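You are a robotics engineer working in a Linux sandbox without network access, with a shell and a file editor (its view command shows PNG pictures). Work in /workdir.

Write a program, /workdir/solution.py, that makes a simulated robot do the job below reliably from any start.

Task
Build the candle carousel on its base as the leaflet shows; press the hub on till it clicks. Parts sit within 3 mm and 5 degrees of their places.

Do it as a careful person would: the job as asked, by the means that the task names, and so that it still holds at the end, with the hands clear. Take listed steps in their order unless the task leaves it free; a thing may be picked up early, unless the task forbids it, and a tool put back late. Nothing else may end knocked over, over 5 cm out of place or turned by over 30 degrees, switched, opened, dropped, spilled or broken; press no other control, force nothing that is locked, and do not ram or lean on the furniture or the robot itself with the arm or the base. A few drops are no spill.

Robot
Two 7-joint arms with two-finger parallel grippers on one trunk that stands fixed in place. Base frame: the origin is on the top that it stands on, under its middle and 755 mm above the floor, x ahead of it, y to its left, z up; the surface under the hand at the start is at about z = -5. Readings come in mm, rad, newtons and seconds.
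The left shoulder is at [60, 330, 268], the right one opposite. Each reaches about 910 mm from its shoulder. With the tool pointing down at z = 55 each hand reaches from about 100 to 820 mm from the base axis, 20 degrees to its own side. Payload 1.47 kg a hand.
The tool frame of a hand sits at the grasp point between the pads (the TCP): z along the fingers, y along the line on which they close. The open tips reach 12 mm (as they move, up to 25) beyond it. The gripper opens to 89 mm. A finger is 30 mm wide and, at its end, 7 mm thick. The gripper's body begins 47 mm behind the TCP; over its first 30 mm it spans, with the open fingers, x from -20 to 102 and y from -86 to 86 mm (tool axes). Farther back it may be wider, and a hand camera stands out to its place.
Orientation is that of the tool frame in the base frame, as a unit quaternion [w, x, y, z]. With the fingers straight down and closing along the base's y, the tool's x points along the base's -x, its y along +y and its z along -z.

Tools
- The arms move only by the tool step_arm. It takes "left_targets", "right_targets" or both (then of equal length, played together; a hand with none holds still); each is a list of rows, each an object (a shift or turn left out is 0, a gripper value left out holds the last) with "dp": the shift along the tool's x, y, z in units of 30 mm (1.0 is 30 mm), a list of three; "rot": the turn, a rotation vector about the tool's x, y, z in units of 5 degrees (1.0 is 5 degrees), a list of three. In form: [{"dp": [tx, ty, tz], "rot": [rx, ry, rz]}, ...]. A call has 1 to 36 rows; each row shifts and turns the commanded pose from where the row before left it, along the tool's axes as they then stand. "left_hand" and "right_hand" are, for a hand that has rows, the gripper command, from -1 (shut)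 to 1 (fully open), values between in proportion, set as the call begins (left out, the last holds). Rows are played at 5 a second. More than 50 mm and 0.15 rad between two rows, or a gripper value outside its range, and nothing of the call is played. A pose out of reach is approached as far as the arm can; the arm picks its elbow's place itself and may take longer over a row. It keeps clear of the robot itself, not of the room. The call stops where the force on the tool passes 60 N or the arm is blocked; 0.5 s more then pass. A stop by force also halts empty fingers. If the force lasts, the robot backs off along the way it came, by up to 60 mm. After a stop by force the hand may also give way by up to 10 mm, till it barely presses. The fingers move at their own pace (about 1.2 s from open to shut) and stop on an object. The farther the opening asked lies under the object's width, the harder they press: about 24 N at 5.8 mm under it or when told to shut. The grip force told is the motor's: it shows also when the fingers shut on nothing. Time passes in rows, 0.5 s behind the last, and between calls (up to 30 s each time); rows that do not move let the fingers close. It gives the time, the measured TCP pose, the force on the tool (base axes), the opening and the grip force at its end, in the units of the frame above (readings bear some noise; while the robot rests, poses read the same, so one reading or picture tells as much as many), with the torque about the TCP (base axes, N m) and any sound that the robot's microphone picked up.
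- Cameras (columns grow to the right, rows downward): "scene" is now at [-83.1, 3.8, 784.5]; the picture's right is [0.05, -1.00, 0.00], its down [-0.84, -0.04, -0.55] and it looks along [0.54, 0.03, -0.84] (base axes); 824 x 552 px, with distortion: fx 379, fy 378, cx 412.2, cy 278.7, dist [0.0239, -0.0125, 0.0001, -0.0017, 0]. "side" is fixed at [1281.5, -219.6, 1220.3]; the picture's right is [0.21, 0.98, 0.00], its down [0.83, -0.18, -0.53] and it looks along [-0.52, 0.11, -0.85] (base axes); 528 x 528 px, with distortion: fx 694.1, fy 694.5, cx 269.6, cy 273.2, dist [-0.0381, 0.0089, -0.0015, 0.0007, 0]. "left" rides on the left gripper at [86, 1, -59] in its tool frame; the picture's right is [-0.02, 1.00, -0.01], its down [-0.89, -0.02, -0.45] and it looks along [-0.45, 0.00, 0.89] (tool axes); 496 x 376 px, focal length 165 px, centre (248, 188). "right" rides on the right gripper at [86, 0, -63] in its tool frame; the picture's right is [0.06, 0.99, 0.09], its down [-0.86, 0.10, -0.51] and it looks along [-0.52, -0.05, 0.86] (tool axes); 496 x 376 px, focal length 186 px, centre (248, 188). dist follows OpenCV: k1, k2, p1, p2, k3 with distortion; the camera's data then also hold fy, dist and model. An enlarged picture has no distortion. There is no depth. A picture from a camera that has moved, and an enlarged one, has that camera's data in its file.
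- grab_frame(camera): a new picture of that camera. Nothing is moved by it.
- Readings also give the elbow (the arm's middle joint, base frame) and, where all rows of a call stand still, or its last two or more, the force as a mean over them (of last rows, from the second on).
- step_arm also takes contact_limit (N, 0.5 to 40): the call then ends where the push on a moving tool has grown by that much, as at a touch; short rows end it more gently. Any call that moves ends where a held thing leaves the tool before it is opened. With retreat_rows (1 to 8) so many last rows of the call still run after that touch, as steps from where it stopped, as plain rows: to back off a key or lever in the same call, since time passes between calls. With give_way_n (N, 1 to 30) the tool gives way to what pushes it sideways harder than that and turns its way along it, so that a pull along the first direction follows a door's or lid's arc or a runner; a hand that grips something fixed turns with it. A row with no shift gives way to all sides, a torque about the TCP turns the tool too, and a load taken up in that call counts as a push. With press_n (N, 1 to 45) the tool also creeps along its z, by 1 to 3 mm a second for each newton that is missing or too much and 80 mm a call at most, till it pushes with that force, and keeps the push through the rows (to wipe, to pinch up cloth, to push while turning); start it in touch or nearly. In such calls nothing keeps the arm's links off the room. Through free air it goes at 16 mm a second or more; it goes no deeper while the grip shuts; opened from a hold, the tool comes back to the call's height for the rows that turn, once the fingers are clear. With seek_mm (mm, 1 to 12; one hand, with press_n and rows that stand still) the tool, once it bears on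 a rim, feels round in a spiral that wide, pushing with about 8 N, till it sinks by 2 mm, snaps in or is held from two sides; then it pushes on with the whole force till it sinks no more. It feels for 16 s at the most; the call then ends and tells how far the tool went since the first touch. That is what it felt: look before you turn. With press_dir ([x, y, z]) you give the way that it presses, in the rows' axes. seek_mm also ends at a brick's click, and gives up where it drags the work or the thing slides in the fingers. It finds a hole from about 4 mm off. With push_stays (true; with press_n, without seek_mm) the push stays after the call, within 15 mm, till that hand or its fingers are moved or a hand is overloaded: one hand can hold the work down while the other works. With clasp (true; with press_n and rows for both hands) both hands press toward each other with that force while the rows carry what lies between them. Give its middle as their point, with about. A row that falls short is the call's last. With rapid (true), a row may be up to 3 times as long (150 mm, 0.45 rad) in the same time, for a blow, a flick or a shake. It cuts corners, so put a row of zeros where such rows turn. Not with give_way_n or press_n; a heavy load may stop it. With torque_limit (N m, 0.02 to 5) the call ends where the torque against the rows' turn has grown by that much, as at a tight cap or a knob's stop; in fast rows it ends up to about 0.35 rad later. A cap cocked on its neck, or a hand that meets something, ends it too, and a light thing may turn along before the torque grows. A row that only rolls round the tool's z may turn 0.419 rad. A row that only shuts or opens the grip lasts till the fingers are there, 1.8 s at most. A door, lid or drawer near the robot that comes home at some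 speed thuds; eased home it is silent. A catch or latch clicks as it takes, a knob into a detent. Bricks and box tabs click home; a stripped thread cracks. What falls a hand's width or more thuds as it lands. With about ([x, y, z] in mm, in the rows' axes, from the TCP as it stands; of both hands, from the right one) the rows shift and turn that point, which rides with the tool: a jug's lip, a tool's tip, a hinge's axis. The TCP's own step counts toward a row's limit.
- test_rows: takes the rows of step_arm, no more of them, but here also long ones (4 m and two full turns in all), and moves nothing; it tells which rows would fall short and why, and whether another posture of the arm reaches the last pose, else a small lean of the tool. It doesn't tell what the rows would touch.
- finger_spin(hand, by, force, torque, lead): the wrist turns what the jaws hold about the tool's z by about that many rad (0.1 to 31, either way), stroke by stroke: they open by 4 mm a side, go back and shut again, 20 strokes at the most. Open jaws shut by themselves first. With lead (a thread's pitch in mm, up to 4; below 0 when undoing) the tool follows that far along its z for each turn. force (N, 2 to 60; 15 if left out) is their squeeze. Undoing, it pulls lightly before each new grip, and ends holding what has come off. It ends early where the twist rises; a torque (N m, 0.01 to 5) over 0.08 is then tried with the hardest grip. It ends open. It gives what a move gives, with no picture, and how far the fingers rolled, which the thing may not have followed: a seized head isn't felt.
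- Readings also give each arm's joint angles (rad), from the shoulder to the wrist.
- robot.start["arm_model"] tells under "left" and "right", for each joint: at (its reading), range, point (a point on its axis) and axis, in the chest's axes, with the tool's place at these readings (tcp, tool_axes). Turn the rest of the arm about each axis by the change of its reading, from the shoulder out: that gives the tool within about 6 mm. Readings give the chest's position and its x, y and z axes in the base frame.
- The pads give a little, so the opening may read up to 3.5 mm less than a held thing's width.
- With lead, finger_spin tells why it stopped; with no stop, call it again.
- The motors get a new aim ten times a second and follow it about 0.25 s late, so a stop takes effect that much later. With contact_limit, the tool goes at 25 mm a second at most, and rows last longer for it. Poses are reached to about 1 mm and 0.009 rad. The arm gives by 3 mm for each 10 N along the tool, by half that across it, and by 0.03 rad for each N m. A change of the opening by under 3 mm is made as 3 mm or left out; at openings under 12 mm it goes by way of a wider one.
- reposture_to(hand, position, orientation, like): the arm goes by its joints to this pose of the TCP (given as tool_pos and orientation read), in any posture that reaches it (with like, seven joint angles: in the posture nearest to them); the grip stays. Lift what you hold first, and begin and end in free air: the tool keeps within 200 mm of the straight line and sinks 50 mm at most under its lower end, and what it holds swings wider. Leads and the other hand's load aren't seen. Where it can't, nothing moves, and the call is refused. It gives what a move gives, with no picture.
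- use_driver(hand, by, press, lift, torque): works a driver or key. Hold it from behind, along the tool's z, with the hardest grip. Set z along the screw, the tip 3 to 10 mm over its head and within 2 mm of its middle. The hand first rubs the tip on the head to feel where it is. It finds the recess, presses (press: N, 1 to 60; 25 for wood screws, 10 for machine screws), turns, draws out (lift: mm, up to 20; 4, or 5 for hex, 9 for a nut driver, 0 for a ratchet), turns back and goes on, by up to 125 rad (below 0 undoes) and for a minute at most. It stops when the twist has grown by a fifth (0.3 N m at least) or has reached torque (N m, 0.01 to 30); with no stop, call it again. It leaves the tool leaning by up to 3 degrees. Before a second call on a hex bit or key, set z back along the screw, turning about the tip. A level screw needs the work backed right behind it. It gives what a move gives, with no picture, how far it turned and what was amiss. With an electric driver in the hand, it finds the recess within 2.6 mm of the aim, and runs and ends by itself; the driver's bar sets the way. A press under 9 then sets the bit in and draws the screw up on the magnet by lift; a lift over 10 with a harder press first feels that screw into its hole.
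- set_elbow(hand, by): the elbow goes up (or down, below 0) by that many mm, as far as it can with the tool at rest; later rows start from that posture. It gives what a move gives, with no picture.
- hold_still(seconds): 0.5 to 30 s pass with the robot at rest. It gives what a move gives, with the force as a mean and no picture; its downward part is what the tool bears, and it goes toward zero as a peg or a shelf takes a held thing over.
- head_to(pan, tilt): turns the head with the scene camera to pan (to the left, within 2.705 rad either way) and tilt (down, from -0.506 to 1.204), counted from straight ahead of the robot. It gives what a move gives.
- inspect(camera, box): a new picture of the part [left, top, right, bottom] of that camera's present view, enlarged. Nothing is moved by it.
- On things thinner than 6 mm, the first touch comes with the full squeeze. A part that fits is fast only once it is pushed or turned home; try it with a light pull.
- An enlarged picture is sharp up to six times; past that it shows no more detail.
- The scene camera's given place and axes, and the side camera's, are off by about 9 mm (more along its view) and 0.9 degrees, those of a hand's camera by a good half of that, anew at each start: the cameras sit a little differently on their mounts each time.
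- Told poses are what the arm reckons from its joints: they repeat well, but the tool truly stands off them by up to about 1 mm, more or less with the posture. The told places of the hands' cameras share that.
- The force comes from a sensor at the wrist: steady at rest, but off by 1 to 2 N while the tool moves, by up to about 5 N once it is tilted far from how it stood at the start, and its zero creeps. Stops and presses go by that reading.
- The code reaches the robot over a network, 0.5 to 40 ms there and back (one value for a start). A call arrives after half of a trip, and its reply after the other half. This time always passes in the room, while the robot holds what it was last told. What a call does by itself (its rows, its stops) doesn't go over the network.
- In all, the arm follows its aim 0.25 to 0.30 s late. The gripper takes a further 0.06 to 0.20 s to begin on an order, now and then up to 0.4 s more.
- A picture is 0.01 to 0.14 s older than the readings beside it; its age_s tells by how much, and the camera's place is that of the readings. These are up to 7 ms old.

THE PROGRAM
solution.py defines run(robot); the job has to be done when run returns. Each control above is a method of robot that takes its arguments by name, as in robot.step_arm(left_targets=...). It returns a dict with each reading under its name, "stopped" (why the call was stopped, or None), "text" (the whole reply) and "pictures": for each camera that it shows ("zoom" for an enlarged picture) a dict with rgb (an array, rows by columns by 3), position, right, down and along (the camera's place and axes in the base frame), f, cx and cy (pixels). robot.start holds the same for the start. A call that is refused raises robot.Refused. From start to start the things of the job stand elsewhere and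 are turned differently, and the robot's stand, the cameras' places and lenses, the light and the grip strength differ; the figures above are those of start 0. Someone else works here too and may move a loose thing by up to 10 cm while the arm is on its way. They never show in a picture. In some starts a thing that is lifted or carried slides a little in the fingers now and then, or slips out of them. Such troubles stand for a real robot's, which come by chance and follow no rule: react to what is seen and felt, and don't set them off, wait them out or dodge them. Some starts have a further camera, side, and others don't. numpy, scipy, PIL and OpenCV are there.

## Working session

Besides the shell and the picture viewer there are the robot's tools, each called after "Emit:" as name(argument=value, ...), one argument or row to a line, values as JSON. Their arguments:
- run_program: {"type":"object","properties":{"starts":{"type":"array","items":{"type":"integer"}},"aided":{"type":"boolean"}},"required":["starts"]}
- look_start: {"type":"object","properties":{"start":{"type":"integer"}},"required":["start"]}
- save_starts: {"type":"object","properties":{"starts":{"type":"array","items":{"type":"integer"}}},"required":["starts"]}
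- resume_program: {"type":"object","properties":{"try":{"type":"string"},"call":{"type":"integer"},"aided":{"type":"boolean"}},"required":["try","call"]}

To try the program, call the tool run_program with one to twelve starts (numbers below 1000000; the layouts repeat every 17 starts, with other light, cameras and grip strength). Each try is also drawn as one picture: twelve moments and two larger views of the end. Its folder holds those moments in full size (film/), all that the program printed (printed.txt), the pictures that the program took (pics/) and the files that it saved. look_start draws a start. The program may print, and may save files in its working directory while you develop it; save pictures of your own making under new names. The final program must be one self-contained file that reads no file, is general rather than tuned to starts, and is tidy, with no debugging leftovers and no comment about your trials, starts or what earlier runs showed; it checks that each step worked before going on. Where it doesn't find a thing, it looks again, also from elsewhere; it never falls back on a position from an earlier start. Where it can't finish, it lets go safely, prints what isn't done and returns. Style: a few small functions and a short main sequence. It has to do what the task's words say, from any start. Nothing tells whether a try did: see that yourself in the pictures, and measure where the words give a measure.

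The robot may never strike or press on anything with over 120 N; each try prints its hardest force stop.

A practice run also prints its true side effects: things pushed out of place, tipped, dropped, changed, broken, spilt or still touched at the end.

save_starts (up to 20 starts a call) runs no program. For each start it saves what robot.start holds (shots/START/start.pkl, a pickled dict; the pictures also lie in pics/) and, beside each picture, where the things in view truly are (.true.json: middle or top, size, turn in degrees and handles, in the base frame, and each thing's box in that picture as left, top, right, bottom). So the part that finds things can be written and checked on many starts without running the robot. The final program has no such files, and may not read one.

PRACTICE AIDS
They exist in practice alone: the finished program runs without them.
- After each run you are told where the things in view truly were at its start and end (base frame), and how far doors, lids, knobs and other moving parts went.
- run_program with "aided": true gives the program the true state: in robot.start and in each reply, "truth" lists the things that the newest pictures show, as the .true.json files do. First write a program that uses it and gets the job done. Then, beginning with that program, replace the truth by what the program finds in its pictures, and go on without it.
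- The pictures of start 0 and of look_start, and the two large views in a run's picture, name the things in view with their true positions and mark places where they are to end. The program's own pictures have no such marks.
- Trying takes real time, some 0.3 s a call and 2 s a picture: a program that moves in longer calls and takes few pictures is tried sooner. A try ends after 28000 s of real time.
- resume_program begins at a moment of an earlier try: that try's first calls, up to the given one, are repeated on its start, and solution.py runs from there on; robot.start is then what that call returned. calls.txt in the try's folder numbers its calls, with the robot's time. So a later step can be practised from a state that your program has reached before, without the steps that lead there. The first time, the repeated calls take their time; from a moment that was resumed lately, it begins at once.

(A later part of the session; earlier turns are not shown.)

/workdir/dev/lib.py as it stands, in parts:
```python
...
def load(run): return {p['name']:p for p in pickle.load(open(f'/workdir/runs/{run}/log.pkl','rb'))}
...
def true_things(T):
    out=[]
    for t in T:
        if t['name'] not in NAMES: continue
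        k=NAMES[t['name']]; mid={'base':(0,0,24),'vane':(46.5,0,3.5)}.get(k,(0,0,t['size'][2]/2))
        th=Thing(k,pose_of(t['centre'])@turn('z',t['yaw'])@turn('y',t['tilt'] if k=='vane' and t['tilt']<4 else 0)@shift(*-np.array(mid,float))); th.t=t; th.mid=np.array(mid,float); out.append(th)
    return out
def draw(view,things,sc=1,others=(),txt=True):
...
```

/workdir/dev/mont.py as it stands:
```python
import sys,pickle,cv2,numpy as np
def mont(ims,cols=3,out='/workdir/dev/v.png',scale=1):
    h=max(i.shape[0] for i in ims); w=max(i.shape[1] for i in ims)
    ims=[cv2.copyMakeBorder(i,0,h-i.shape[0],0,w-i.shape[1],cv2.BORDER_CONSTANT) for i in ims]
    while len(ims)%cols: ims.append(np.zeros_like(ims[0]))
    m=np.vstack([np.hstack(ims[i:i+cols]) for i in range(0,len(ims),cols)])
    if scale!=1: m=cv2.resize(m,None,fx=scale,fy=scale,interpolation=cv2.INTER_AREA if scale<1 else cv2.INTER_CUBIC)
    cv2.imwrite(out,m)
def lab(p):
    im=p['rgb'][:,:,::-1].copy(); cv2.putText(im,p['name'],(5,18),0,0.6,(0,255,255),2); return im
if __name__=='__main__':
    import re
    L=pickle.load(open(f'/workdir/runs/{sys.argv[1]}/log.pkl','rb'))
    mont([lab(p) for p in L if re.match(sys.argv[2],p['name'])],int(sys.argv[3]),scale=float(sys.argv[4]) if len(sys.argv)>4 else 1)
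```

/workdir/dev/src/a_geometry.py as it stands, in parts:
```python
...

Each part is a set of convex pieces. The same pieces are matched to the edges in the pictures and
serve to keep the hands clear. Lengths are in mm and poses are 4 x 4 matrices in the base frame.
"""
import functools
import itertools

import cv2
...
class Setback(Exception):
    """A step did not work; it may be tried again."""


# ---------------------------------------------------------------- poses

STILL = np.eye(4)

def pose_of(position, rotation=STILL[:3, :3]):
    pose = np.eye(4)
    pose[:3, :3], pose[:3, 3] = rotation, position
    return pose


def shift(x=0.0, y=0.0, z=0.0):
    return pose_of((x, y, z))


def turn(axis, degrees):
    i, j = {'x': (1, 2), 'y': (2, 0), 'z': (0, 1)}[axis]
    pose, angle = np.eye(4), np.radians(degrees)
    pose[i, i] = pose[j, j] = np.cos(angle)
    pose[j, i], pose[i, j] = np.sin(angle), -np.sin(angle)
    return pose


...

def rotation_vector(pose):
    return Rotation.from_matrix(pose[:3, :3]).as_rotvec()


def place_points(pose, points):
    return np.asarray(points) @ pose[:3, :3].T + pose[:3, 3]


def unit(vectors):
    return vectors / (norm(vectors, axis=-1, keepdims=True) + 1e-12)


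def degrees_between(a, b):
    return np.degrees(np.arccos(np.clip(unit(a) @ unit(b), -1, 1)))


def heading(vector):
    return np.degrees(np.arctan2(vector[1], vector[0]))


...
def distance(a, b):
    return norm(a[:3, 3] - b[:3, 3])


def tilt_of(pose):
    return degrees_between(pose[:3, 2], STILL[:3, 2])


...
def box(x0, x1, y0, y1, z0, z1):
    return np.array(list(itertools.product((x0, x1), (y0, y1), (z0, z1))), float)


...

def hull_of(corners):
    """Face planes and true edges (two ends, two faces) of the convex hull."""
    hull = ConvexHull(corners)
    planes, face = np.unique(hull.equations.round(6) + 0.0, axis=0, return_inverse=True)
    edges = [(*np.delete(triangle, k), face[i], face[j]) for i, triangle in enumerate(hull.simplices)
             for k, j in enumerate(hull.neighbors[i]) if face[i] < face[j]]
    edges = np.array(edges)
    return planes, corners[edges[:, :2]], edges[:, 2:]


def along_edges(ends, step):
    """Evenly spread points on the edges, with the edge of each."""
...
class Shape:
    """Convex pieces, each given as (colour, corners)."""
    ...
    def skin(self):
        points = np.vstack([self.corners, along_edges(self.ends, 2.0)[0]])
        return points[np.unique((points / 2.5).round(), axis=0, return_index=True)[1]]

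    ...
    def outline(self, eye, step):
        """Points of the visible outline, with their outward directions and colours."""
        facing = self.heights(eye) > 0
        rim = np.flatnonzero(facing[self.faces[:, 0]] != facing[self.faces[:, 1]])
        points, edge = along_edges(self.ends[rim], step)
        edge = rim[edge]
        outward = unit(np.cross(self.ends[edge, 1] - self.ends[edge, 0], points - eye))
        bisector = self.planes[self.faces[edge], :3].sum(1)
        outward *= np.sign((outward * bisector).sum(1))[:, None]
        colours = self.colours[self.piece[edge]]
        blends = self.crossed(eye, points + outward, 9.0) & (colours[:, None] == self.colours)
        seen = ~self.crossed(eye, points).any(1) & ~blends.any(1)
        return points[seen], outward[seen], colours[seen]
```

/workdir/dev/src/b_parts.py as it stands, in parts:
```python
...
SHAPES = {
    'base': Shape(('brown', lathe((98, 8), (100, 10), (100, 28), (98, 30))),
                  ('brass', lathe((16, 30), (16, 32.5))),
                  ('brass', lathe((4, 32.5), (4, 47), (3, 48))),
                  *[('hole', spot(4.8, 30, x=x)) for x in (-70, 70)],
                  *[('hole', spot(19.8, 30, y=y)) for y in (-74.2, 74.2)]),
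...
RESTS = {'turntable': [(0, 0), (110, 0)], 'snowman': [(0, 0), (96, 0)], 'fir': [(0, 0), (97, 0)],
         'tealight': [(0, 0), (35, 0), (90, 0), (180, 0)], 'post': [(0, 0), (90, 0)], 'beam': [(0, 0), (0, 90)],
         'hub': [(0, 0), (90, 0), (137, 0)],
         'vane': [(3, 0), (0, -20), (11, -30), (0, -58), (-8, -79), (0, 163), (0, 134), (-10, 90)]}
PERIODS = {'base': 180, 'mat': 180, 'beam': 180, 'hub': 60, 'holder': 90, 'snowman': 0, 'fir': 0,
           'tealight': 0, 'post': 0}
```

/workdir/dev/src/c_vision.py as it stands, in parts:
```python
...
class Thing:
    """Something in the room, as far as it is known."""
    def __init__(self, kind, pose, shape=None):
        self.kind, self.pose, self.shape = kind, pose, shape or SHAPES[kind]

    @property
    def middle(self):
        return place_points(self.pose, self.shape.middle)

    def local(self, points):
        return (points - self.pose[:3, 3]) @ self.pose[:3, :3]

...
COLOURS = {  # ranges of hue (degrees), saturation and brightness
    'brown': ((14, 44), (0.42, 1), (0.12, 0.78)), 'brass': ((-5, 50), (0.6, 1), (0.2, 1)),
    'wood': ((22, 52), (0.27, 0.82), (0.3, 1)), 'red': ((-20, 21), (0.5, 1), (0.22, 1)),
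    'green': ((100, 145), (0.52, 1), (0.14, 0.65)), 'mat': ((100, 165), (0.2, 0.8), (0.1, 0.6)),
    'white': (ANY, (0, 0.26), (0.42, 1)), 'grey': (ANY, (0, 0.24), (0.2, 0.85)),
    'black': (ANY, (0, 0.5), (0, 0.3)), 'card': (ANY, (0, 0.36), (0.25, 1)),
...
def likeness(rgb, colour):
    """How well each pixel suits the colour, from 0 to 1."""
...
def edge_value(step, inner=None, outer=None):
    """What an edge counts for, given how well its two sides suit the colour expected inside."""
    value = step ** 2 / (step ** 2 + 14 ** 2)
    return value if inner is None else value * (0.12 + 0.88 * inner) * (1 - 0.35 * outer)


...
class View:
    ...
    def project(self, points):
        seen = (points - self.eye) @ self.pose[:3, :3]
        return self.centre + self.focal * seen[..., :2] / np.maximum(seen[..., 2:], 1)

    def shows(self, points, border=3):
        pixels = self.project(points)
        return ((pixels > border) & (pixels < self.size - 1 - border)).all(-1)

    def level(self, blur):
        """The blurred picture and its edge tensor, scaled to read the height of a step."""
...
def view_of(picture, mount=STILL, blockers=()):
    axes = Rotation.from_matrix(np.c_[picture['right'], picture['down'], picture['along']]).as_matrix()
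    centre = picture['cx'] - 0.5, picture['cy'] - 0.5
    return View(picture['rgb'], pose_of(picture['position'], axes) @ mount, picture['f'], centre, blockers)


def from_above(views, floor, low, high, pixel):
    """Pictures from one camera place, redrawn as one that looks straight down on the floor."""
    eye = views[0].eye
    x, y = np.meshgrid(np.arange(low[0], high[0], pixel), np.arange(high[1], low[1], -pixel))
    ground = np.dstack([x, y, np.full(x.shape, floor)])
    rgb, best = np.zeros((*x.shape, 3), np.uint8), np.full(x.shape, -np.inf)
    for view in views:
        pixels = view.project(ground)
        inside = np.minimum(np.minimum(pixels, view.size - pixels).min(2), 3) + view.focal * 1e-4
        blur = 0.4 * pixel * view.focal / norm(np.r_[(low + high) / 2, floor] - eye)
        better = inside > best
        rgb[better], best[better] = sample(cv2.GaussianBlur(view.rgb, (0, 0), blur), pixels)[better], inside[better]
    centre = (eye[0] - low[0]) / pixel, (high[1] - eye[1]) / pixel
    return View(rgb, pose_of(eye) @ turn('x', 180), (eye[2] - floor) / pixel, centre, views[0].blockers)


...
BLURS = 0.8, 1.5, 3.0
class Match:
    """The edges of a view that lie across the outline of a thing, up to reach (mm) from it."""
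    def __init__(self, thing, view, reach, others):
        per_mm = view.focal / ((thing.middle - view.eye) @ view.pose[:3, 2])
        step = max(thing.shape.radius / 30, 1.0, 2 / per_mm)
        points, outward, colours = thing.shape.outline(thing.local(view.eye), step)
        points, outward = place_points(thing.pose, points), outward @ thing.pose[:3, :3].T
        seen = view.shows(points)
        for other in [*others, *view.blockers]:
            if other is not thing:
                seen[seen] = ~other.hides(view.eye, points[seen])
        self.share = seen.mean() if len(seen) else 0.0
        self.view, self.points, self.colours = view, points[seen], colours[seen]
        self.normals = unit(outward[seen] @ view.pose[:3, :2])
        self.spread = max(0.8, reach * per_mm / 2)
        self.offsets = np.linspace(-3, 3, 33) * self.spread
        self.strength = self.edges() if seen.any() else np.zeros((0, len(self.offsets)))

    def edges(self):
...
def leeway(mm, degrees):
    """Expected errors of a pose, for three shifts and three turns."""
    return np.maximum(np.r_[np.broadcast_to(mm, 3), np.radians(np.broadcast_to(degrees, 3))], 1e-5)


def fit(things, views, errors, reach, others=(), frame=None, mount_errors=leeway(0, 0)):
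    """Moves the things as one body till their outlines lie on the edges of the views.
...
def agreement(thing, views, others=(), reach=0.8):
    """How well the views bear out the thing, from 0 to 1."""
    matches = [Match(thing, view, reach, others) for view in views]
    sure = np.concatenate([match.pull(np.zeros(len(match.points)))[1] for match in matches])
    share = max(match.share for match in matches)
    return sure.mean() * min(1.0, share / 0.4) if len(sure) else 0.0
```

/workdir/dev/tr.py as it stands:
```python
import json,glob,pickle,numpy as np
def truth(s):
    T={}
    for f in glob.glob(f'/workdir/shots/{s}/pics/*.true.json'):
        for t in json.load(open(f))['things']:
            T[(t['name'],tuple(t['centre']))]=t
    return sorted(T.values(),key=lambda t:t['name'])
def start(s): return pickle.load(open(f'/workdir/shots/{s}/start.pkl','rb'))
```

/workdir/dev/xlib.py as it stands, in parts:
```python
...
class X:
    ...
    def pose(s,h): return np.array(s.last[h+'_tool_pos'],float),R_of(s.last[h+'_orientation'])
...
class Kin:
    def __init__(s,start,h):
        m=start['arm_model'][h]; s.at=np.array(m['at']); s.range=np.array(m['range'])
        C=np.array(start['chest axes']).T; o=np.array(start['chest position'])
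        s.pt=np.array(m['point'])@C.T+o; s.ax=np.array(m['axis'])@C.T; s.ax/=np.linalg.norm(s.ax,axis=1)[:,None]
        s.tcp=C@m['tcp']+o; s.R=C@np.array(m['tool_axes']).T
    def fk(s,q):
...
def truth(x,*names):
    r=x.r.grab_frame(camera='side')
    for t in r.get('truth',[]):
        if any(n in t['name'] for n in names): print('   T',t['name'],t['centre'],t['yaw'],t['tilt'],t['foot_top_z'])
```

```bash
cd /workdir/dev; python - <<'EOF'
s=open('src/a_geometry.py').read()
s=s.replace('''import functools
import itertools
''','''import collections
import functools
import itertools
''')
s=s.replace('''def rotation_vector(pose):
    return Rotation.from_matrix(pose[:3, :3]).as_rotvec()
''','''def rotation_vector(pose):
    return Rotation.from_matrix(pose[..., :3, :3]).as_rotvec()
''')
s=s.replace('''def place_points(pose, points):
    return np.asarray(points) @ pose[:3, :3].T + pose[:3, 3]
''','''def place_points(pose, points):
    """Points given in a pose, or in each of several, as seen from outside."""
    origin = pose[:3, 3] if pose.ndim == 2 else pose[..., None, :3, 3]
    return np.asarray(points) @ pose[..., :3, :3].swapaxes(-1, -2) + origin
''')
s=s.replace('''def hull_of(corners):
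    """Face planes and true edges (two ends, two faces) of the convex hull."""''','''BEVELS = unit(np.array([way for way in itertools.product((-1, 0, 1), repeat=3) if any(way)]))


def hull_of(corners):
    """Bounding planes and true edges (two ends, two faces) of the convex hull."""''')
s=s.replace('''    return planes, corners[edges[:, :2]], edges[:, 2:]''','''    bevels = np.c_[BEVELS, -(corners @ BEVELS.T).max(0)]
    return np.vstack([planes, bevels]), corners[edges[:, :2]], edges[:, 2:]''')
s=s.replace('''        points = np.vstack([self.corners, along_edges(self.ends, 2.0)[0]])
        return points[np.unique((points / 2.5).round(), axis=0, return_index=True)[1]]''','''        points = np.vstack([self.corners, along_edges(self.ends, 2.0)[0]])
        return points[np.unique((points * 6 / self.radius).round(), axis=0, return_index=True)[1]]''')
s=s.replace('''        return points[seen], outward[seen], colours[seen]
''','''        return points[seen], outward[seen], colours[seen]


class Balls:
    """A part of the robot, as a cluster of balls."""

    def __init__(self, centres, radii):
        self.centres, self.radii = centres, radii

    def hides(self, eye, points):
        apart = norm(self.centres - eye, axis=1) > self.radii + 10
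        centres, radii = self.centres[apart] - eye, self.radii[apart]
        ahead = unit(points - eye) @ centres.T
        nearest = np.clip(ahead, 0, norm(points - eye, axis=1)[:, None])
        return ((centres ** 2).sum(1) - 2 * nearest * ahead + nearest ** 2 < radii ** 2).any(1)


def string_of_balls(start, end, radius, pitch=0.8):
    """Rows of centre and radius."""
    count = 1 + int(np.ceil(norm(np.subtract(end, start)) / radius / pitch))
    return np.c_[np.linspace(start, end, count), np.full(count, radius)]
''')
open('src/a_geometry.py','w').write(s)

s=open('src/c_vision.py').read()
s=s.replace('''        per_mm = view.focal / ((thing.middle - view.eye) @ view.pose[:3, 2])
        step = max(thing.shape.radius / 30, 1.0, 2 / per_mm)
''','''        step = max(thing.shape.radius / 40, 1.0, 2 * norm(thing.middle - view.eye) / view.focal)
''')
s=s.replace('''        self.spread = max(0.8, reach * per_mm / 2)
''','''        depth = np.median((self.points - view.eye) @ view.pose[:3, 2]) if seen.any() else np.inf
        self.spread = max(0.8, reach * view.focal / depth / 2)
''')
s=s.replace('''        self.kind, self.pose, self.shape = kind, pose, shape or SHAPES[kind]
''','''        self.kind, self.pose, self.shape = kind, pose, shape or SHAPES[kind]
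        self.score, self.failures = 0.0, 0

    def copy(self, pose=None):
        return Thing(self.kind, self.pose if pose is None else pose, self.shape)
''')
s=s.replace('''def from_above(views, floor, low, high, pixel):
    """Pictures from one camera place, redrawn as one that looks straight down on the floor."""
    eye = views[0].eye
    x, y = np.meshgrid(np.arange(low[0], high[0], pixel), np.arange(high[1], low[1], -pixel))
    ground = np.dstack([x, y, np.full(x.shape, floor)])
    rgb, best = np.zeros((*x.shape, 3), np.uint8), np.full(x.shape, -np.inf)
''','''def floor_grid(floor, low, high, pixel):
    x, y = np.meshgrid(np.arange(low[0], high[0], pixel), np.arange(high[1], low[1], -pixel))
    return np.dstack([x, y, np.full(x.shape, floor)])


def from_above(views, floor, low, high, pixel):
    """Pictures from one camera place, redrawn as one that looks straight down on the floor."""
    eye, ground = views[0].eye, floor_grid(floor, low, high, pixel)
    rgb, best = np.zeros(ground.shape, np.uint8), np.full(ground.shape[:2], -np.inf)
''')
open('src/c_vision.py','w').write(s)
EOF
cat > src/d_search.py <<'EOF'


# ---------------------------------------------------------------- searching a picture

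DIRECTIONS = 16


class Chart:
    """A view from above, with maps of where it shows edges that the known things do not account for."""

    def __init__(self, views, floor, low, high, known=(), slack=3.0):
        self.floor, self.low, self.high, self.slack = floor, np.array(low, float), np.array(high, float), slack
        self.view = view = from_above(views, floor, self.low, self.high, slack / 2)
        ground = floor_grid(floor, self.low, self.high, 2 * slack)
        points = ground.reshape(-1, 3)
        shown = np.any([source.shows(points) for source in views], 0)
        for screen in [*view.blockers, *(thing for thing in known if thing.kind == 'easel')]:
            shown[shown] = ~screen.hides(view.eye, points[shown])
        self.open = cv2.resize(shown.reshape(ground.shape[:2]).astype(np.uint8), view.size)
        for thing in known:
            if thing.kind != 'easel':
                blot_out(self.open, view.project(Match(thing, view, 1, known).points), 2)
        self.maps = {}

    def edge_maps(self, colour):
        if colour not in self.maps:
            smooth, tensor = self.view.level(BLURS[0])
            suits = likeness(smooth, colour) if colour in COLOURS else None
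            layers = []
            for angle in np.arange(DIRECTIONS) * 2 * np.pi / DIRECTIONS:
                step = np.sqrt(np.maximum(tensor @ np.float32([np.cos(2 * angle), np.sin(2 * angle)]), 0))
                sides = [cv2.warpAffine(suits, np.c_[np.eye(2), [way * np.cos(angle), way * np.sin(angle)]],
                                        self.view.size) for way in (1.6, -1.6) if suits is not None]
                near = cv2.dilate(edge_value(step, *sides) * self.open, np.ones((3, 3), np.uint8))
                layers.append(np.pad(cv2.blur(near, (3, 3))[1:-1, 1:-1] * 255, 1).astype(np.uint8))
            self.maps[colour] = np.array(layers)
        return self.maps[colour]

    def scores(self, kind, rest, xs, ys):
        """How well the outline of the kind, lying so, meets the edges at each grid point."""
        view, rest = self.view, shift(z=self.floor) @ rest
        eye = place_points(inv(shift(xs.mean(), ys.mean()) @ rest), view.eye)
        points, outward, colours = rough_outline(kind, *np.round(6 * unit(eye - SHAPES[kind].middle)))
        points, outward = place_points(rest, points), outward @ rest[:3, :3].T
        scale = view.focal / np.maximum(view.eye[2] - points[:, 2:], 20)
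        columns = view.centre[0] + scale * (points[:, :1] + xs - view.eye[0])
        rows = view.centre[1] - scale * (points[:, 1:2] + ys - view.eye[1])
        columns, rows = (np.clip(a + 0.5, 0, n - 1).astype(np.int32) for a, n in zip((columns, rows), view.size))
        layer = np.round(np.arctan2(-outward[:, 1], outward[:, 0]) * DIRECTIONS / 2 / np.pi).astype(np.int32)
        rows = (layer[:, None] % DIRECTIONS * view.size[1] + rows) * view.size[0]
        total = sum(self.edge_maps(colour).take(rows[colours == colour, None, :] + columns[colours == colour, :, None])
                    .sum(0, np.uint16) for colour in set(colours))
        return total / (255 * len(points))

    def search(self, kind, count, within):
        """The likeliest poses of the kind in the squares whose middles are within bounds."""
        step, found = self.slack, []
        side = min(50 * step, (self.view.eye[2] - self.floor) / 3)
        for x, y in itertools.product(*(np.arange(a, b, side) for a, b in zip(self.low, self.high))):
            if not within(np.array([x + side / 2, y + side / 2, self.floor]), 0.7 * side):
                continue
            xs, ys = x + np.arange(0, side, step), y + np.arange(0, side, step)
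            for ways in rest_poses(kind, self.slack):
                scores = np.array([self.scores(kind, way, xs, ys) for way in ways])
                best = scores.max(0)
                for i, j in zip(*np.nonzero((best == cv2.dilate(best, np.ones((9, 9)))) & (best > 0.2))):
                    found.append((best[i, j], shift(xs[i], ys[j], self.floor) @ ways[scores[:, i, j].argmax()]))
        return [Thing(kind, pose) for _, pose in sorted(found, key=lambda item: -item[0])[:count]]


def blot_out(mask, pixels, radius):
    for pixel in pixels.round().astype(int):
        cv2.circle(mask, pixel.tolist(), radius, 0, -1)


def near(centre, reach):
    return lambda point, spare: norm((point - centre)[:2]) < reach + spare


@functools.cache
def rough_outline(kind, *direction):
    shape = SHAPES[kind]
    eye = shape.middle + unit(np.array(direction) + 0.01) * (500 + shape.radius)
    outline = shape.outline(eye, shape.radius / 40)
    chosen = np.linspace(0, len(outline[0]) - 1, 48).astype(int)
    return [values[chosen] for values in outline]


def resting(kind, pitch, roll):
    """The pose of the kind lying so on the level z = 0, with its middle over the origin."""
    shape, rest = SHAPES[kind], turn('y', pitch) @ turn('x', roll)
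    x, y, _ = place_points(rest, shape.middle)
    return shift(-x, -y, -place_points(rest, shape.corners)[:, 2].min()) @ rest


@functools.cache
def rest_poses(kind, slack):
    """For each way the kind can lie, its poses all round."""
    step = min(30, np.degrees(3 * slack / SHAPES[kind].radius))
    return [[turn('z', yaw) @ resting(kind, pitch, roll)
             for yaw in np.arange(0, (360 if pitch % 180 else PERIODS.get(kind, 360)) + 0.1, step)]
            for pitch, roll in RESTS.get(kind, [(0, 0)])]


def settle(thing, views, others, reach=5):
    """Fits a thing that rests on something. Only a vane leans freely; the rest mostly stand or lie."""
    lean = 12 if thing.kind == 'vane' else 5 if tilt_of(thing.pose) > 10 else 1 if thing.kind in PARTS else 0
    fit([thing], views, leeway((reach, reach, 0.8 * reach), (lean, lean, 15)), reach, others)
    if PERIODS.get(thing.kind) == 0:
        axis = thing.pose[:3, 2]
        thing.pose = pose_of(thing.pose[:3, 3]) @ turn('z', heading(axis)) @ turn('y', tilt_of(thing.pose))
    thing.score = agreement(thing, views, others)
    return thing.score


def pick_out(candidates, view, others, least):
    """The candidates that the view bears out, the best first; no edge counts for two things."""
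    def pixels_of(thing):
        return view.project(Match(thing, view, 1, others).points)

    unclaimed, chosen = np.ones(view.rgb.shape[:2], np.uint8), []
    for thing in others:
        if thing.kind in PARTS or thing.kind == 'holder':
            blot_out(unclaimed, pixels_of(thing), 2)
    for thing in sorted(candidates, key=lambda candidate: -settle(candidate, [view], others)):
        if thing.score > least:
            pixels = pixels_of(thing)
            thing.score *= unclaimed[tuple(pixels.round().astype(int).T[::-1])].mean()
        if thing.score > least:
            chosen.append(thing)
            blot_out(unclaimed, pixels, 2)
    return sorted(chosen, key=lambda thing: -thing.score)
EOF
cat >> src/b_parts.py <<'EOF'

# The steps of the leaflet: the kind of part, what takes it, and its seats there.
LEAFLET = [('turntable', 'base', [shift(z=32.5)]),
           ('snowman', 'turntable', [shift(34, 0, 1)]),
           ('fir', 'turntable', [shift(-34, 0, 1)]),
           ('tealight', 'base', [shift(0, y, 18) for y in (-74.2, 74.2)]),
           ('post', 'base', [shift(x, 0, 18) for x in (-70, 70)]),
           ('beam', 'base', [shift(z=130)]),
           ('hub', 'turntable', [shift(z=120.5)]),
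           ('vane', 'hub', [turn('z', angle) @ shift(25, 0, 16) for angle in range(0, 360, 60)])]
PARTS = {kind: len(seats) for kind, _, seats in LEAFLET}
ROTOR = 'turntable', 'snowman', 'fir', 'hub', 'vane'
# How far above its seat each kind begins to enter.
ENTRIES = {'turntable': 16, 'snowman': 11, 'fir': 11, 'tealight': 12, 'post': 12, 'beam': 39, 'hub': 16, 'vane': 14}
EOF
cat > t6.py <<'EOF'
from lib import *
C=pickle.load(open('head_cal.pkl','rb')); B=pickle.load(open('big.pkl','rb')); ims=[]
for s in map(int,sys.argv[1:]):
    t0=time.time()
    L=load(f'014_start{s}'); mount,TT=C[s]; V=[view_of(p,mount) for n,p in L.items() if n.startswith('tile')]
    base=Thing('base',[p for k,p in TT if k=='base'][0]); z=base.pose[2,3]
    easel=Thing('easel',B[s][2][1]); known=[base,easel]
    lo,hi=np.array((50.,-750)),np.array((880.,450))
    fine=from_above(V,z,lo,hi,0.75)
    for rnd,least in enumerate((0.55,0.3)):
        ch=Chart(V,z,lo,hi,known)
        want={k:n-sum(t.kind==k for t in known) for k,n in {**PARTS,'holder':10}.items()}
        cands=[c for k,n in want.items() if n>0 for c in ch.search(k,6+3*n,near(base.middle,520))]
        got=pick_out(cands,fine,known,least)
        for g in got:
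            if rnd and g.kind!='holder': print('   hint',g.kind,g.middle.round(),round(g.score,2))
            if want[g.kind]>0: want[g.kind]-=1; known.append(g)
    print('start',s,round(time.time()-t0,1),'holders',sum(t.kind=='holder' for t in known),end=' ')
    for t in true_things(tr.truth(s)):
        if t.kind=='base': continue
        c=np.array(t.t['centre']); g=[(norm(place_points(x.pose,t.mid)-c),x) for x in known if x.kind==t.kind]
        d,x=min(g,key=lambda a:a[0]) if g else (999,None)
        if d>22: print(f"{t.kind[:4]}:{d:.0f} {c}",end=' ')
    print()
    ims.append(cv2.resize(draw(fine,known[2:],1,[base,easel]),None,fx=.55,fy=.55,interpolation=cv2.INTER_AREA))
mont([np.rot90(i).copy() for i in ims[:6]],2)
EOF
python t6.py 0 4 6 9 10 11 2 3 7
```

```text
   hint vane [ 364. -490.   23.] 0.33
   hint vane [489. 229.  22.] 0.3
start 0 21.8 holders 10 vane:123 [ 780. -277.   15.] 
   hint tealight [664. -32.  28.] 0.55
   hint fir [435.  49.  48.] 0.55
   hint tealight [ 98. 300.  29.] 0.5
   hint tealight [ 646. -217.   30.] 0.46
   hint tealight [  95. -291.   30.] 0.42
   hint vane [ 689. -204.   28.] 0.34
start 4 20.3 holders 5 vane:23 [ 705. -208.   13.] 
   hint post [457. 131.  70.] 0.64
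   hint fir [490.  49.  44.] 0.58
   hint vane [ 692. -163.   18.] 0.51
   hint vane [ 353. -425.   18.] 0.36
   hint vane [406. 228.  20.] 0.34
start 6 20.1 holders 10 vane:158 [ 242. -314.    4.] 
start 9 13.0 holders 10 
   hint vane [ 138. -315.   24.] 0.31
start 10 16.1 holders 9 vane:176 [ 376. -396.    8.] 
   hint fir [329.  35.  44.] 0.58
   hint vane [ 663. -148.   14.] 0.54
   hint vane [309. 379.  24.] 0.37
   hint vane [404. 316.  20.] 0.34
start 11 16.9 holders 6 
start 2 13.2 holders 10 
start 3 14.1 holders 8 
   hint fir [465.   1.  21.] 0.54
start 7 15.1 holders 10 
```

```bash
cd /workdir/dev; cat > src/e_arm.py <<'EOF'


# ---------------------------------------------------------------- the robot

PARKED = np.array([0.7, -0.3, -0.5, 0.9, 0.0, 1.2, 0.0])
# The links as (link, from, to, radius), measured from the shoulder with all joints at zero.
LINKS = [(0, (0, 0, 0), (0, -28, 0), 48), (1, (0, 0, 0), (0, 78, 0), 48), (1, (0, 78, 0), (0, 65, 115), 47),
         (1, (0, 65, 115), (0, 0, 150), 47), (2, (0, 0, 150), (0, 0, 215), 46), (2, (0, 0, 215), (52, 0, 293), 48),
         (3, (52, -65, 293), (52, 65, 293), 48), (3, (15, 0, 340), (-25, 0, 430), 75),
         (4, (-25, 0, 430), (-25, 0, 520), 46), (4, (-25, 0, 520), (-25, -55, 590), 42),
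         (5, (-25, -55, 635), (-25, 30, 635), 46), (5, (-25, 0, 635), (-101, 0, 625), 46),
         (5, (-101, 0, 625), (-101, 0, 690), 44)]
# The gripper's body and camera as (from, to, radius) in the tool frame.
BODY = [((-7, -40, -60), (-7, 40, -60), 15), ((16, -40, -60), (16, 40, -60), 15), ((3, -27, -82), (3, 27, -82), 30),
        ((2, -18, -112), (2, 18, -112), 35), ((0, -10, -148), (0, 10, -148), 41),
        ((-45, -6, -95), (-45, 6, -95), 18), ((-45, -6, -112), (-45, 6, -112), 18),
        ((-40, 0, -168), (-42, 0, -168), 17), ((93, 0, -80), (93, 0, -84), 23), ((40, 0, -125), (90, 0, -100), 15)]


def finger_tip(gap):
    """How far the finger tips reach beyond the TCP."""
    return np.sqrt(55 ** 2 - (gap / 2 - 8.2) ** 2) - 29.4


@functools.cache
def gripper_balls(gap):
    tip, inner = finger_tip(gap), gap / 2
    joint, knuckle = (0, inner + 12, tip - 46), (0, 53 + 0.36 * gap, -38 - 0.3 * gap)
    finger = [((-12, inner + 3.5, tip - back), (12, inner + 3.5, tip - back), 3.5) for back in (3.5, 9, 17, 26, 36)]
    finger += [((0, inner + 6, tip - 15), joint, 8), (joint, knuckle, 10), (knuckle, (0, 40, -80), 11)]
    balls = np.vstack([string_of_balls(*row, 1.2) for row in finger])
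    return np.vstack([balls, balls * (1, -1, 1, 1), *(string_of_balls(*row) for row in BODY)])


class Camera:
    """Where a camera sits on what carries it, and how that differs from what is told."""

    def __init__(self, name, picture, carrier=STILL):
        self.name, self.whole, self.mount = name, view_of(picture), STILL
        self.offset = inv(carrier) @ self.whole.pose

    def box_round(self, carrier, point, radius):
        """The part of the picture that shows so much round the point."""
        view = self.whole
        view.pose = carrier @ self.offset @ self.mount
        depth = max((point - view.eye) @ view.pose[:3, 2], 1)
        half = view.size * np.clip(radius * view.focal / depth / view.size[1], 1 / 12, 1 / 2)
        centre = np.clip(view.project(point), half, view.size - half)
        return np.r_[centre - half, centre + half].round().astype(int).tolist()


class Arm:
    """One arm: its geometry, its latest readings and what it holds."""

    def __init__(self, robot, side):
        start, model = robot.start, robot.start['arm_model'][side]
        chest = pose_of(start['chest position'], np.transpose(start['chest axes']))
        self.robot, self.side, self.load, self.hold = robot, side, None, None
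        self.pivots, self.axes = place_points(chest, model['point']), unit(model['axis'] @ chest[:3, :3].T)
        self.at, self.limits = np.array(model['at']), np.transpose(model['range'])
        self.tool = chest @ pose_of(model['tcp'], np.transpose(model['tool_axes']))
        self.screws = np.zeros((7, 4, 4))
        self.screws[:, :3, :3] = np.cross(np.eye(3), self.axes[:, None])
        self.screws[:, :3, 3] = np.cross(self.pivots, self.axes)
        straight = inv(self.frames(np.zeros(7))) @ pose_of(self.shoulder)
        strings = [(link, string_of_balls(*place_points(straight[link], [a, b]), r)) for link, a, b, r in LINKS]
        self.link_of = np.concatenate([[link] * len(balls) for link, balls in strings])
        self.link_balls = np.vstack([balls for _, balls in strings])
        self.note(start)
        self.camera = Camera(side, start['pictures'][side], self.pose)

    @property
    def shoulder(self):
        return self.pivots[0]

    @property
    def parked(self):
        return abs(self.joints - PARKED)[:4].max() < 0.25

    def frames(self, joints):
        """How each link has moved from where the model has it."""
        angles = (joints - self.at)[..., None, None]
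        steps = STILL + np.sin(angles) * self.screws + (1 - np.cos(angles)) * (self.screws @ self.screws)
        return np.stack(list(itertools.accumulate(np.moveaxis(steps, -3, 0), np.matmul)), -3)

    def tool_at(self, joints):
        return self.frames(joints)[..., 6, :, :] @ self.tool

    def links_at(self, joints):
        frames = self.frames(joints)[..., self.link_of, :, :]
        return place_points(frames, self.link_balls[:, None, :3])[..., 0, :], self.link_balls[:, 3]

    def hand_at(self, poses, gap=None):
        balls = gripper_balls(round(self.gap if gap is None else gap))
        return place_points(poses, balls[:, :3]), balls[:, 3]

    def balls(self):
        return Balls(*map(np.concatenate, zip(self.links_at(self.joints), self.hand_at(self.pose))))

    def first_guess(self, poses, swing):
        """Rough joint angles for tool poses, with the elbow swung out by so much."""
        wrists = place_points(poses, [(0, 0, -200)])[:, 0] - self.shoulder
        joints = np.tile([0, 0.3, swing, 1.6, 0, 1.3, 0], (len(poses), 1))
        joints[:, 0] = np.arctan2(wrists[:, 1], wrists[:, 0]) * self.axes[0, 2] - 0.7 * swing
        relative = inv(self.tool_at(joints)) @ poses
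        roll = np.arctan2(relative[:, 1, 0] - relative[:, 0, 1], relative[:, 0, 0] + relative[:, 1, 1])
        joints[:, 6] = roll * (self.axes[6] @ self.tool[:3, 2])
        return joints

    def solve(self, poses, joints):
        """Joint angles for tool poses, found from the given ones, and which of them reach."""
        joints, busy = joints.copy(), np.ones(len(poses), bool)
        for _ in range(16):
            if not busy.any():
                break
            frames = self.frames(joints[busy])
            tools = frames[:, 6] @ self.tool
            axes = (frames[..., :3, :3] @ self.axes[..., None])[..., 0]
            levers = tools[:, None, :3, 3] - place_points(frames, self.pivots[:, None])[..., 0, :]
            slopes = np.dstack([np.cross(axes, levers) / 300, axes])
            slopes[:, 2] = 0
            error = np.c_[(poses[busy] - tools)[:, :3, 3] / 300, rotation_vector(poses[busy] @ inv(tools))]
            step = (slopes @ np.linalg.solve(slopes.swapaxes(1, 2) @ slopes + 1e-3 * np.eye(6), error[..., None]))
            joints[busy] += (step / np.maximum(1, 1.5 * abs(step).max(1, keepdims=True)))[..., 0]
            busy[busy] = abs(error).max(1) > 0.005
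        within = ((joints > self.limits[0] + 0.08) & (joints < self.limits[1] - 0.08)).all(1)
        return joints, ~busy & within & (joints[:, 3] > 0.6) & (abs(joints[:, 4]) < 2.2)

    def note(self, reply):
        """Takes in the readings of a reply; returns why the call was stopped, if it was."""
        w, x, y, z = reply[f'{self.side}_orientation']
        self.pose = pose_of(reply[f'{self.side}_tool_pos'], Rotation.from_quat([x, y, z, w]).as_matrix())
        self.joints, self.gap = np.array(reply[f'{self.side}_joint angles']), reply[f'{self.side}_finger_gap']
        self.told = reply.get('text', '')
        if self.load:
            self.load.pose = self.pose @ inv(self.hold)
        return reply.get('stopped')

    def step(self, rows, **options):
        return self.note(self.robot.step_arm(**{f'{self.side}_targets': rows}, **options))

    def rest(self):
        self.note(self.robot.hold_still(seconds=0.5))

    def set_gap(self, gap):
        self.step([{}], **{f'{self.side}_hand': float(np.clip(gap / 44.5 - 1, -1, 1))})

    def glide(self, target, pace=20.0, **options):
        """Moves the tool straight to the target, pace mm a row; returns why it stopped short, if it did."""
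        way, swing = (target - self.pose)[:3, 3], rotation_vector(inv(self.pose) @ target)
        count = int(np.ceil(max(norm(way) / pace, norm(swing) / 0.08, 1)))
        axes = self.pose[:3, :3] @ Rotation.from_rotvec(np.outer(np.arange(count) / count, swing)).as_matrix()
        rows = [{'dp': dp.tolist(), 'rot': (np.degrees(swing) / count / 5).tolist()} for dp in way @ axes / count / 30]
        stops = (self.step(rows[first:first + 36], **options) for first in range(0, count, 36))
        return next(filter(None, stops), None)

    def swing(self, joints, target=None):
        """Turns the joints evenly to these angles, in short legs, and ends exactly at the target."""
        legs = int(np.ceil(max(1, *abs(joints - self.joints) / (0.9, 0.9, 1.2, 1.0, 1.6, 1.6, 3.0))))
        for leg, angles in enumerate(np.linspace(self.joints, joints, legs + 1)[1:], 1):
            pose = target if leg == legs and target is not None else self.tool_at(angles)
            x, y, z, w = Rotation.from_matrix(pose[:3, :3]).as_quat().tolist()
            try:
                stopped = self.note(self.robot.reposture_to(hand=self.side, position=pose[:3, 3].tolist(),
                                                            orientation=[w, x, y, z], like=angles.tolist()))
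            except self.robot.Refused as refusal:
                raise Setback(f'the {self.side} arm cannot go there: {refusal}') from refusal
            if stopped:
                raise Setback(stopped)
EOF
cat > src/f_shop.py <<'EOF'


# ---------------------------------------------------------------- moving clear of things

FAR = 40.0
SWINGS = 0.0, -0.6, 0.6


class Shop:
    """The robot and what it knows of its surroundings."""

    def __init__(self, robot):
        self.robot, self.arms = robot, [Arm(robot, side) for side in ('right', 'left')]
        self.things, self.built, self.head = [], [], None
        self.floor = 7.0

    def the(self, kind):
        return next(thing for thing in self.things if thing.kind == kind and (kind not in PARTS or thing in self.built))

    def loose(self, kind):
        return [thing for thing in self.things if thing.kind == kind and thing not in self.built]

    def besides(self, *things):
        return [thing for thing in self.things if thing not in things]

    def arms_by_distance(self, thing):
        return sorted(self.arms, key=lambda arm: norm(arm.shoulder - thing.middle))

    def floor_at(self, point):
        mat = self.the('mat')
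        on_mat = mat.shape.gaps(mat.local(np.array([[*point[:2], self.floor - 1]])))[0] < 0
        return self.floor if on_mat else self.floor - MAT_THICKNESS

    def gaps(self, centres, radii, things):
        """For each cluster of balls, how far it stays from the table and from each thing."""
        lows = centres[..., 2] - radii
        columns = [lows.min(1) - (self.floor - MAT_THICKNESS)]
        for thing in things:
            top = place_points(thing.pose, thing.shape.corners)[:, 2].max()
            rows, balls = np.nonzero(lows < top + FAR)
            close = norm(centres[rows, balls] - thing.middle, axis=1) - radii[balls] < thing.shape.radius + FAR / 2
            rows, balls, column = rows[close], balls[close], np.full(len(centres), FAR)
            for part in np.array_split(np.arange(len(rows)), 1 + len(rows) // 8000):
                gaps = thing.shape.gaps(thing.local(centres[rows[part], balls[part]])) - radii[balls[part]]
                np.minimum.at(column, rows[part], gaps)
            columns.append(column)
        return np.array(columns).T


def crowding(gaps, least, fade):
    """What it costs to come so near to things; endless where a gap is under the least."""
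    return np.where(gaps.min(1) < least, np.inf, 3 * np.exp(-np.maximum(gaps, 0) / fade).sum(1))


def strain(shop, arm, joints, reached):
    """What each posture costs for being near a limit, stretched out or close to something."""
    cost, ok = np.full(len(joints), np.inf), joints[reached]
    tall = [thing for thing in shop.things if thing is not arm.load and thing.kind not in ('mat', 'holder')]
    cost[reached] = (crowding(shop.gaps(*arm.links_at(ok), tall), 0, 10) + 3 * np.exp((0.6 - ok[:, 3]) / 0.15)
                     + 3 * np.exp((abs(ok[:, 6]) - 3) / 0.1) + 3 * np.exp(-abs(ok[:, 5]) / 0.15) + 0.5 * abs(ok[:, 2]))
    return cost


def postures(shop, arm, poses):
    """The easiest joint angles for each tool pose, and their cost."""
    joints, cost = np.zeros((len(poses), 7)), np.full(len(poses), np.inf)
    for swing in SWINGS:
        rows = np.flatnonzero(cost > 0.5 * abs(swing) + 0.2)
        if len(rows):
            found, reached = arm.solve(poses[rows], arm.first_guess(poses[rows], swing))
            costs = strain(shop, arm, found, reached)
            better = costs < cost[rows]
            joints[rows[better]], cost[rows[better]] = found[better], costs[better]
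    return joints, cost


def route_cost(shop, arm, route):
    path = np.vstack([np.linspace(a, b, 30)[1:] for a, b in itertools.pairwise(route)])
    tools = arm.tool_at(path)
    clusters = [arm.links_at(path), arm.hand_at(tools)]
    if arm.load:
        skin = arm.load.shape.skin
        clusters.append((place_points(tools @ inv(arm.hold), skin), np.full(len(skin), 2.0)))
    centres, radii = zip(*clusters)
    gaps = shop.gaps(np.hstack(centres), np.concatenate(radii), shop.besides(arm.load))
    weights = norm(np.diff(tools[:, :3, 3], axis=0), axis=1)
    return (30 * max(0, -gaps[1:].min()) + weights @ np.exp(-np.maximum(gaps[1:], 0) / 9).sum(1) / 4
            + weights.sum() / 150), gaps[3:].min()


def travel(shop, arm, joints, target=None):
    """Takes the arm to a posture, tipping it back at the shoulder on the way where things are near."""
    if joints is not PARKED:
        park(shop, *(other for other in shop.arms if other is not arm))
    back, routes = np.eye(7)[1], []
    for first, last in itertools.product((0, 0.15, 0.35, 0.7), repeat=2):
        ways = [arm.joints - first * back] * bool(first) + [joints - last * back] * bool(last)
        cost, gap = route_cost(shop, arm, [arm.joints, *ways, joints])
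        routes.append((cost + len(ways), gap, ways))
        if gap >= FAR / 2 and not ways:
            break
    _, gap, ways = min(routes, key=lambda route: route[0])
    if gap < -2:
        raise Setback(f'there is no clear way for the {arm.side} arm')
    for way in ways:
        arm.swing(way)
    arm.swing(joints, target)


def park(shop, *arms):
    for arm in arms:
        if not arm.parked:
            travel(shop, arm, PARKED)
EOF
cat > src/g_find.py <<'EOF'


# ---------------------------------------------------------------- finding things

TABLE = np.array([0.0, -900.0]), np.array([950.0, 650.0])
BORNE_OUT = 0.45


def picture(shop, camera, box):
    zoom = shop.robot.inspect(camera=camera.name, box=box)['pictures']['zoom']
    return view_of(zoom, camera.mount, [arm.balls() for arm in shop.arms])


def hand_picture(shop, arm, point, radius):
    arm.rest()
    return picture(shop, arm.camera, arm.camera.box_round(arm.pose, point, radius))


def head_picture(shop, point, radius):
    return picture(shop, shop.head, shop.head.box_round(STILL, point, radius))


def head_tiles(shop):
    """Enlarged pictures from the head that cover the mat and the table round it."""
    park(shop, *shop.arms)
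    mat, whole = shop.the('mat'), shop.head.whole
    border = mat.shape.corners + np.sign(mat.shape.corners) * (110, 170, 0)
    pixels = np.clip(whole.project(place_points(mat.pose, border)), 0, whole.size)
    low, high, size = pixels.min(0), pixels.max(0), whole.size // 3
    counts = np.ceil((high - low) / (size - 6)).astype(int)
    starts = [np.linspace(a, max(a, b), n).astype(int) for a, b, n in zip(low, high - size, counts)]
    return [picture(shop, shop.head, np.r_[corner, corner + size].tolist()) for corner in itertools.product(*starts)]


def look(shop, arm, thing, radius, reach=250, earlier=(), roll_weight=0.0):
    """A picture by the hand camera, from a side that shows the thing well and differs from the earlier ones."""
    sides = np.array([pose_of(thing.middle) @ turn('z', round_) @ turn('y', off) @ shift(z=reach) @ turn('x', 180)
                      for off in (15, 35, 50) for round_ in range(0, 360, 30)])
    skin = place_points(thing.pose, thing.shape.skin)
    screens = [other for other in shop.besides(thing) if other.kind not in ('mat', 'holder')]
    costs = np.array([8 * np.any([other.hides(side[:3, 3], skin) for other in screens], 0).mean()
                      + sum(max(0, 55 - degrees_between(side[:3, 2], thing.middle - view.eye)) / 8 for view in earlier)
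                      for side in sides])
    cameras = (sides[:, None] @ np.array([turn('z', roll) for roll in range(0, 360, 45)])).reshape(-1, 4, 4)
    tools = cameras @ inv(arm.camera.offset)
    joints, strains = postures(shop, arm, tools)
    costs = np.repeat(costs, 8) + strains + abs(joints - arm.joints) @ (0.5, 0.5, 0.3, 0.3, 0.3, 0.3, 0.25)
    for view in earlier:
        costs += roll_weight * np.maximum(0, 2 - norm(rotation_vector(inv(view.pose) @ cameras), axis=1))
    rows = np.flatnonzero(np.isfinite(costs))
    costs[rows] += 3 * crowding(shop.gaps(*arm.hand_at(tools[rows]), shop.things), 18, 10)
    best = costs.argmin()
    if not np.isfinite(costs[best]):
        raise Setback(f'the {arm.side} hand cannot get a look at the {thing.kind}')
    travel(shop, arm, joints[best], tools[best])
    return hand_picture(shop, arm, thing.middle, radius)


def find_mat(views, floor):
    above = from_above(views, floor, *TABLE, 3.0)
    mask = (likeness(above.level(1.5)[0], 'mat') > 0.8).astype(np.uint8)
    count, labels, sizes, _ = cv2.connectedComponentsWithStats(cv2.morphologyEx(mask, cv2.MORPH_OPEN, np.ones((3, 3))))
    if count < 2:
        raise Setback('the mat is not to be seen')
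    points = floor_grid(floor, *TABLE, 3.0)[labels == 1 + sizes[1:, cv2.CC_STAT_AREA].argmax()]
    (x, y), (length, width), angle = cv2.minAreaRect(points[:, :2].astype(np.float32))
    if length < width:
        length, width, angle = width, length, angle + 90
    shape = Shape(('mat', box(-length / 2, length / 2, -width / 2, width / 2, -MAT_THICKNESS, 0)))
    return Thing('mat', shift(x, y, floor) @ turn('z', angle), shape)


def find_large(shop, kind, views, floor):
    """The base or the easel in the head's pictures."""
    chart = Chart(views, floor, *TABLE, slack=6.0)
    candidates = chart.search(kind, 8, near(shop.the('mat').middle, 450))
    for thing in candidates:
        fit([thing], views, leeway((12, 12, 6), (0, 0, 12)), 12)
        thing.score = agreement(thing, views, reach=2)
    best = max(candidates, key=lambda thing: thing.score, default=None)
    return best if best and best.score > 0.3 else None


def spot_parts(shop, views, wanted, centre, reach, least):
    """Parts of the wanted kinds that pictures from one place show besides the known things."""
    low, high = centre[:2] - reach - 100, centre[:2] + reach + 100
    low, high = np.maximum(low, TABLE[0] - 50), np.minimum(high, TABLE[1] + 50)
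    known = [thing for thing in shop.things if thing.kind != 'mat']
    chart = Chart(views, shop.floor, low, high, known)
    candidates = [thing for kind, count in wanted.items() if count > 0
                  for thing in chart.search(kind, 6 + 3 * count, near(centre, reach))]
    return pick_out(candidates, from_above(views, shop.floor, low, high, 0.75), known, least)


def take_stock(shop, views):
    """Notes the parts and holders that the head sees: first the plain ones, then those partly hidden."""
    for least in 0.55, 0.45:
        wanted = {kind: count - sum(thing.kind == kind for thing in shop.things)
                  for kind, count in {**PARTS, 'holder': 10}.items()}
        for thing in spot_parts(shop, views, wanted, shop.the('mat').middle, 500, least):
            if wanted[thing.kind] > 0:
                wanted[thing.kind] -= 1
                shop.things.append(thing)


def is_new(shop, thing):
    return all(norm(other.middle - thing.middle) > 0.4 * thing.shape.radius + 6
               for other in shop.things if other.kind == thing.kind)


def locate(shop, guess, views):
    """The pose near the guess that the close views bear out best, and the holders round it."""
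    candidates, holders = [guess.copy()], []
    for view in views:
        chart = Chart([view], shop.floor_at(guess.middle), guess.middle[:2] - 220, guess.middle[:2] + 220)
        candidates += chart.search(guess.kind, 5, near(guess.middle, 25))
        holders += chart.search('holder', 3, near(guess.middle, 60))
    for thing in candidates:
        settle(thing, views, shop.things, 9)
    candidates = [thing for thing in candidates if is_new(shop, thing)] or [guess.copy()]
    best = max(candidates, key=lambda thing: thing.score)
    rolls = (0, 180, -25, 25) if best.kind == 'vane' else (0,)
    variants = [best.copy(best.pose @ shift(z=6) @ turn('x', roll) @ shift(z=-6)) for roll in rolls]
    return max(variants, key=lambda thing: settle(thing, views, shop.things, 4)), holders


def refit_neighbours(shop, part, views, holders):
    """Corrects the things near the part from the same close views."""
    for thing in [*shop.besides(part, shop.the('base'), shop.the('easel'), *shop.built), *holders]:
        if thing.kind == 'mat':
            fit([thing], views, leeway((6, 6, 0), 0), 8, shop.things)
        elif any(view.shows(thing.middle) for view in views):
            moved = thing.copy()
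            if settle(moved, views, shop.besides(thing), 8) > BORNE_OUT:
                thing.pose = moved.pose
                if thing in holders and is_new(shop, thing):
                    shop.things.append(thing)


def study(shop, guess):
    """Looks closely at a supposed part from two sides; returns it with those views if it is there."""
    if guess not in shop.things:
        shop.things.append(guess)
    arm, views = shop.arms_by_distance(guess)[0], []
    for _ in range(2):
        views.append(look(shop, arm, guess, max(75, guess.shape.radius + 30), earlier=views))
    shop.things.remove(guess)
    part, holders = locate(shop, guess, views)
    if part.score < BORNE_OUT or not is_new(shop, part):
        return None, views
    part.failures = guess.failures
    shop.things.append(part)
    refit_neighbours(shop, part, views, holders)
    return part, views


def sweep_points(shop):
    """Places all over the mat and the table round it."""
    mat = shop.the('mat')
    points = place_points(mat.pose, [(x, y, 0) for y in (0, -200, 200, -400, 400) for x in range(-500, 501, 250)])
    return [point for point in points if point[0] > 100 and min(norm(a.shoulder - point) for a in shop.arms) < 850]


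def guesses(shop, kind):
    """Where a part of the kind may be: as known, as the head now sees it, and as the hands see it."""
    base = shop.the('base')
    yield from sorted(shop.loose(kind), key=lambda t: (t.failures, tilt_of(t.pose) > 8, distance(t.pose, base.pose)))
    yield from spot_parts(shop, head_tiles(shop), {kind: 2}, shop.the('mat').middle, 560, 0.3)[:3]
    for point in sweep_points(shop):
        spot_ = Thing('holder', pose_of(point))
        try:
            view = look(shop, shop.arms_by_distance(spot_)[0], spot_, 170, reach=380)
        except Setback:
            continue
        yield from spot_parts(shop, [view], {kind: 1}, point, 170, 0.42)[:1]


def find_part(shop, kind):
    for guess in guesses(shop, kind):
        try:
            part, views = study(shop, guess)
        except Setback:
            shop.things = shop.besides(guess)
            continue
        if part:
            return part, views
    raise Hopeless(f'no loose {kind} is to be seen')


def calibrate(shop, arm, errors):
    """Finds how the hand camera truly sits, from several views of the base."""
    base, views = shop.the('base'), []
    for reach in 330, 260, 190, 260, 190, 330:
        try:
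            views.append(look(shop, arm, base, 125, reach, views, roll_weight=1.5))
        except Setback:
            continue
        if len(views) == 2:
            fit([base], views, errors, 25)
    mount = STILL
    for reach in 14, 3:
        mount = mount @ fit([base], views, errors, reach, shop.things, mount_errors=leeway(5, 0.7))
    if not views or agreement(base, views, shop.things) < BORNE_OUT:
        raise Setback(f'the {arm.side} camera does not show the base where it should be')
    arm.camera.mount = arm.camera.mount @ mount


def aim_head(shop, things, view, errors, reach):
    """Corrects the head camera so that the things, whose places are known, appear where they are."""
    mount = fit(things, [view], leeway(0, 0), reach, shop.things, mount_errors=errors)
    shop.head.mount = shop.head.mount @ mount
    return mount


def survey(shop):
    """Finds the mat, the base and the easel, sets the cameras right by the base and notes the parts."""
    for arm in shop.arms:
        arm.swing(PARKED)
    shop.robot.head_to(pan=-0.1, tilt=1.05)
    height, width, _ = shop.robot.start['pictures']['scene']['rgb'].shape
    shop.head = Camera('scene', shop.robot.inspect(camera='scene', box=[0, 0, width, height])['pictures']['zoom'])
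    shop.things = [find_mat([shop.head.whole], shop.floor)]
    tiles = head_tiles(shop)
    base = find_large(shop, 'base', tiles, shop.floor)
    easel = find_large(shop, 'easel', tiles, shop.floor - MAT_THICKNESS)
    if not base or not easel:
        raise Setback('the base or the easel is not to be seen standing')
    shop.things += [base, easel]
    seen = base.pose
    for arm, errors in zip(shop.arms_by_distance(base), (leeway(15, (0, 0, 3)), leeway(0.7, (0, 0, 0.2)))):
        calibrate(shop, arm, errors)
    shop.floor = base.pose[2, 3]
    park(shop, *shop.arms)
    view = head_picture(shop, place_points(seen, base.shape.middle), 130)
    shop.head.mount = inv(view.pose) @ pose_of((base.pose - seen)[:3, 3]) @ view.pose
    view.pose = view.pose @ shop.head.mount
    aim_head(shop, [base], view, leeway(12, 1), 8)
    for tile in tiles:
        tile.pose = tile.pose @ shop.head.mount
    easel.pose = shift(*(base.pose - seen)[:2, 3], shop.floor - MAT_THICKNESS - easel.pose[2, 3]) @ easel.pose
    fit([easel], tiles, leeway((12, 12, 0), (0, 0, 3)), 14)
    shop.things = [find_mat(tiles, shop.floor), base, easel]
    take_stock(shop, tiles)
EOF
python - <<'EOF'
s=open('/workdir/dev/src/a_geometry.py').read()
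s=s.replace('''    """A step did not work; it may be tried again."""
''','''    """A step did not work; it may be tried again."""


class Hopeless(Exception):
    """A step cannot be done."""
''')
open('/workdir/dev/src/a_geometry.py','w').write(s)
EOF
```

```text
(no output)
```

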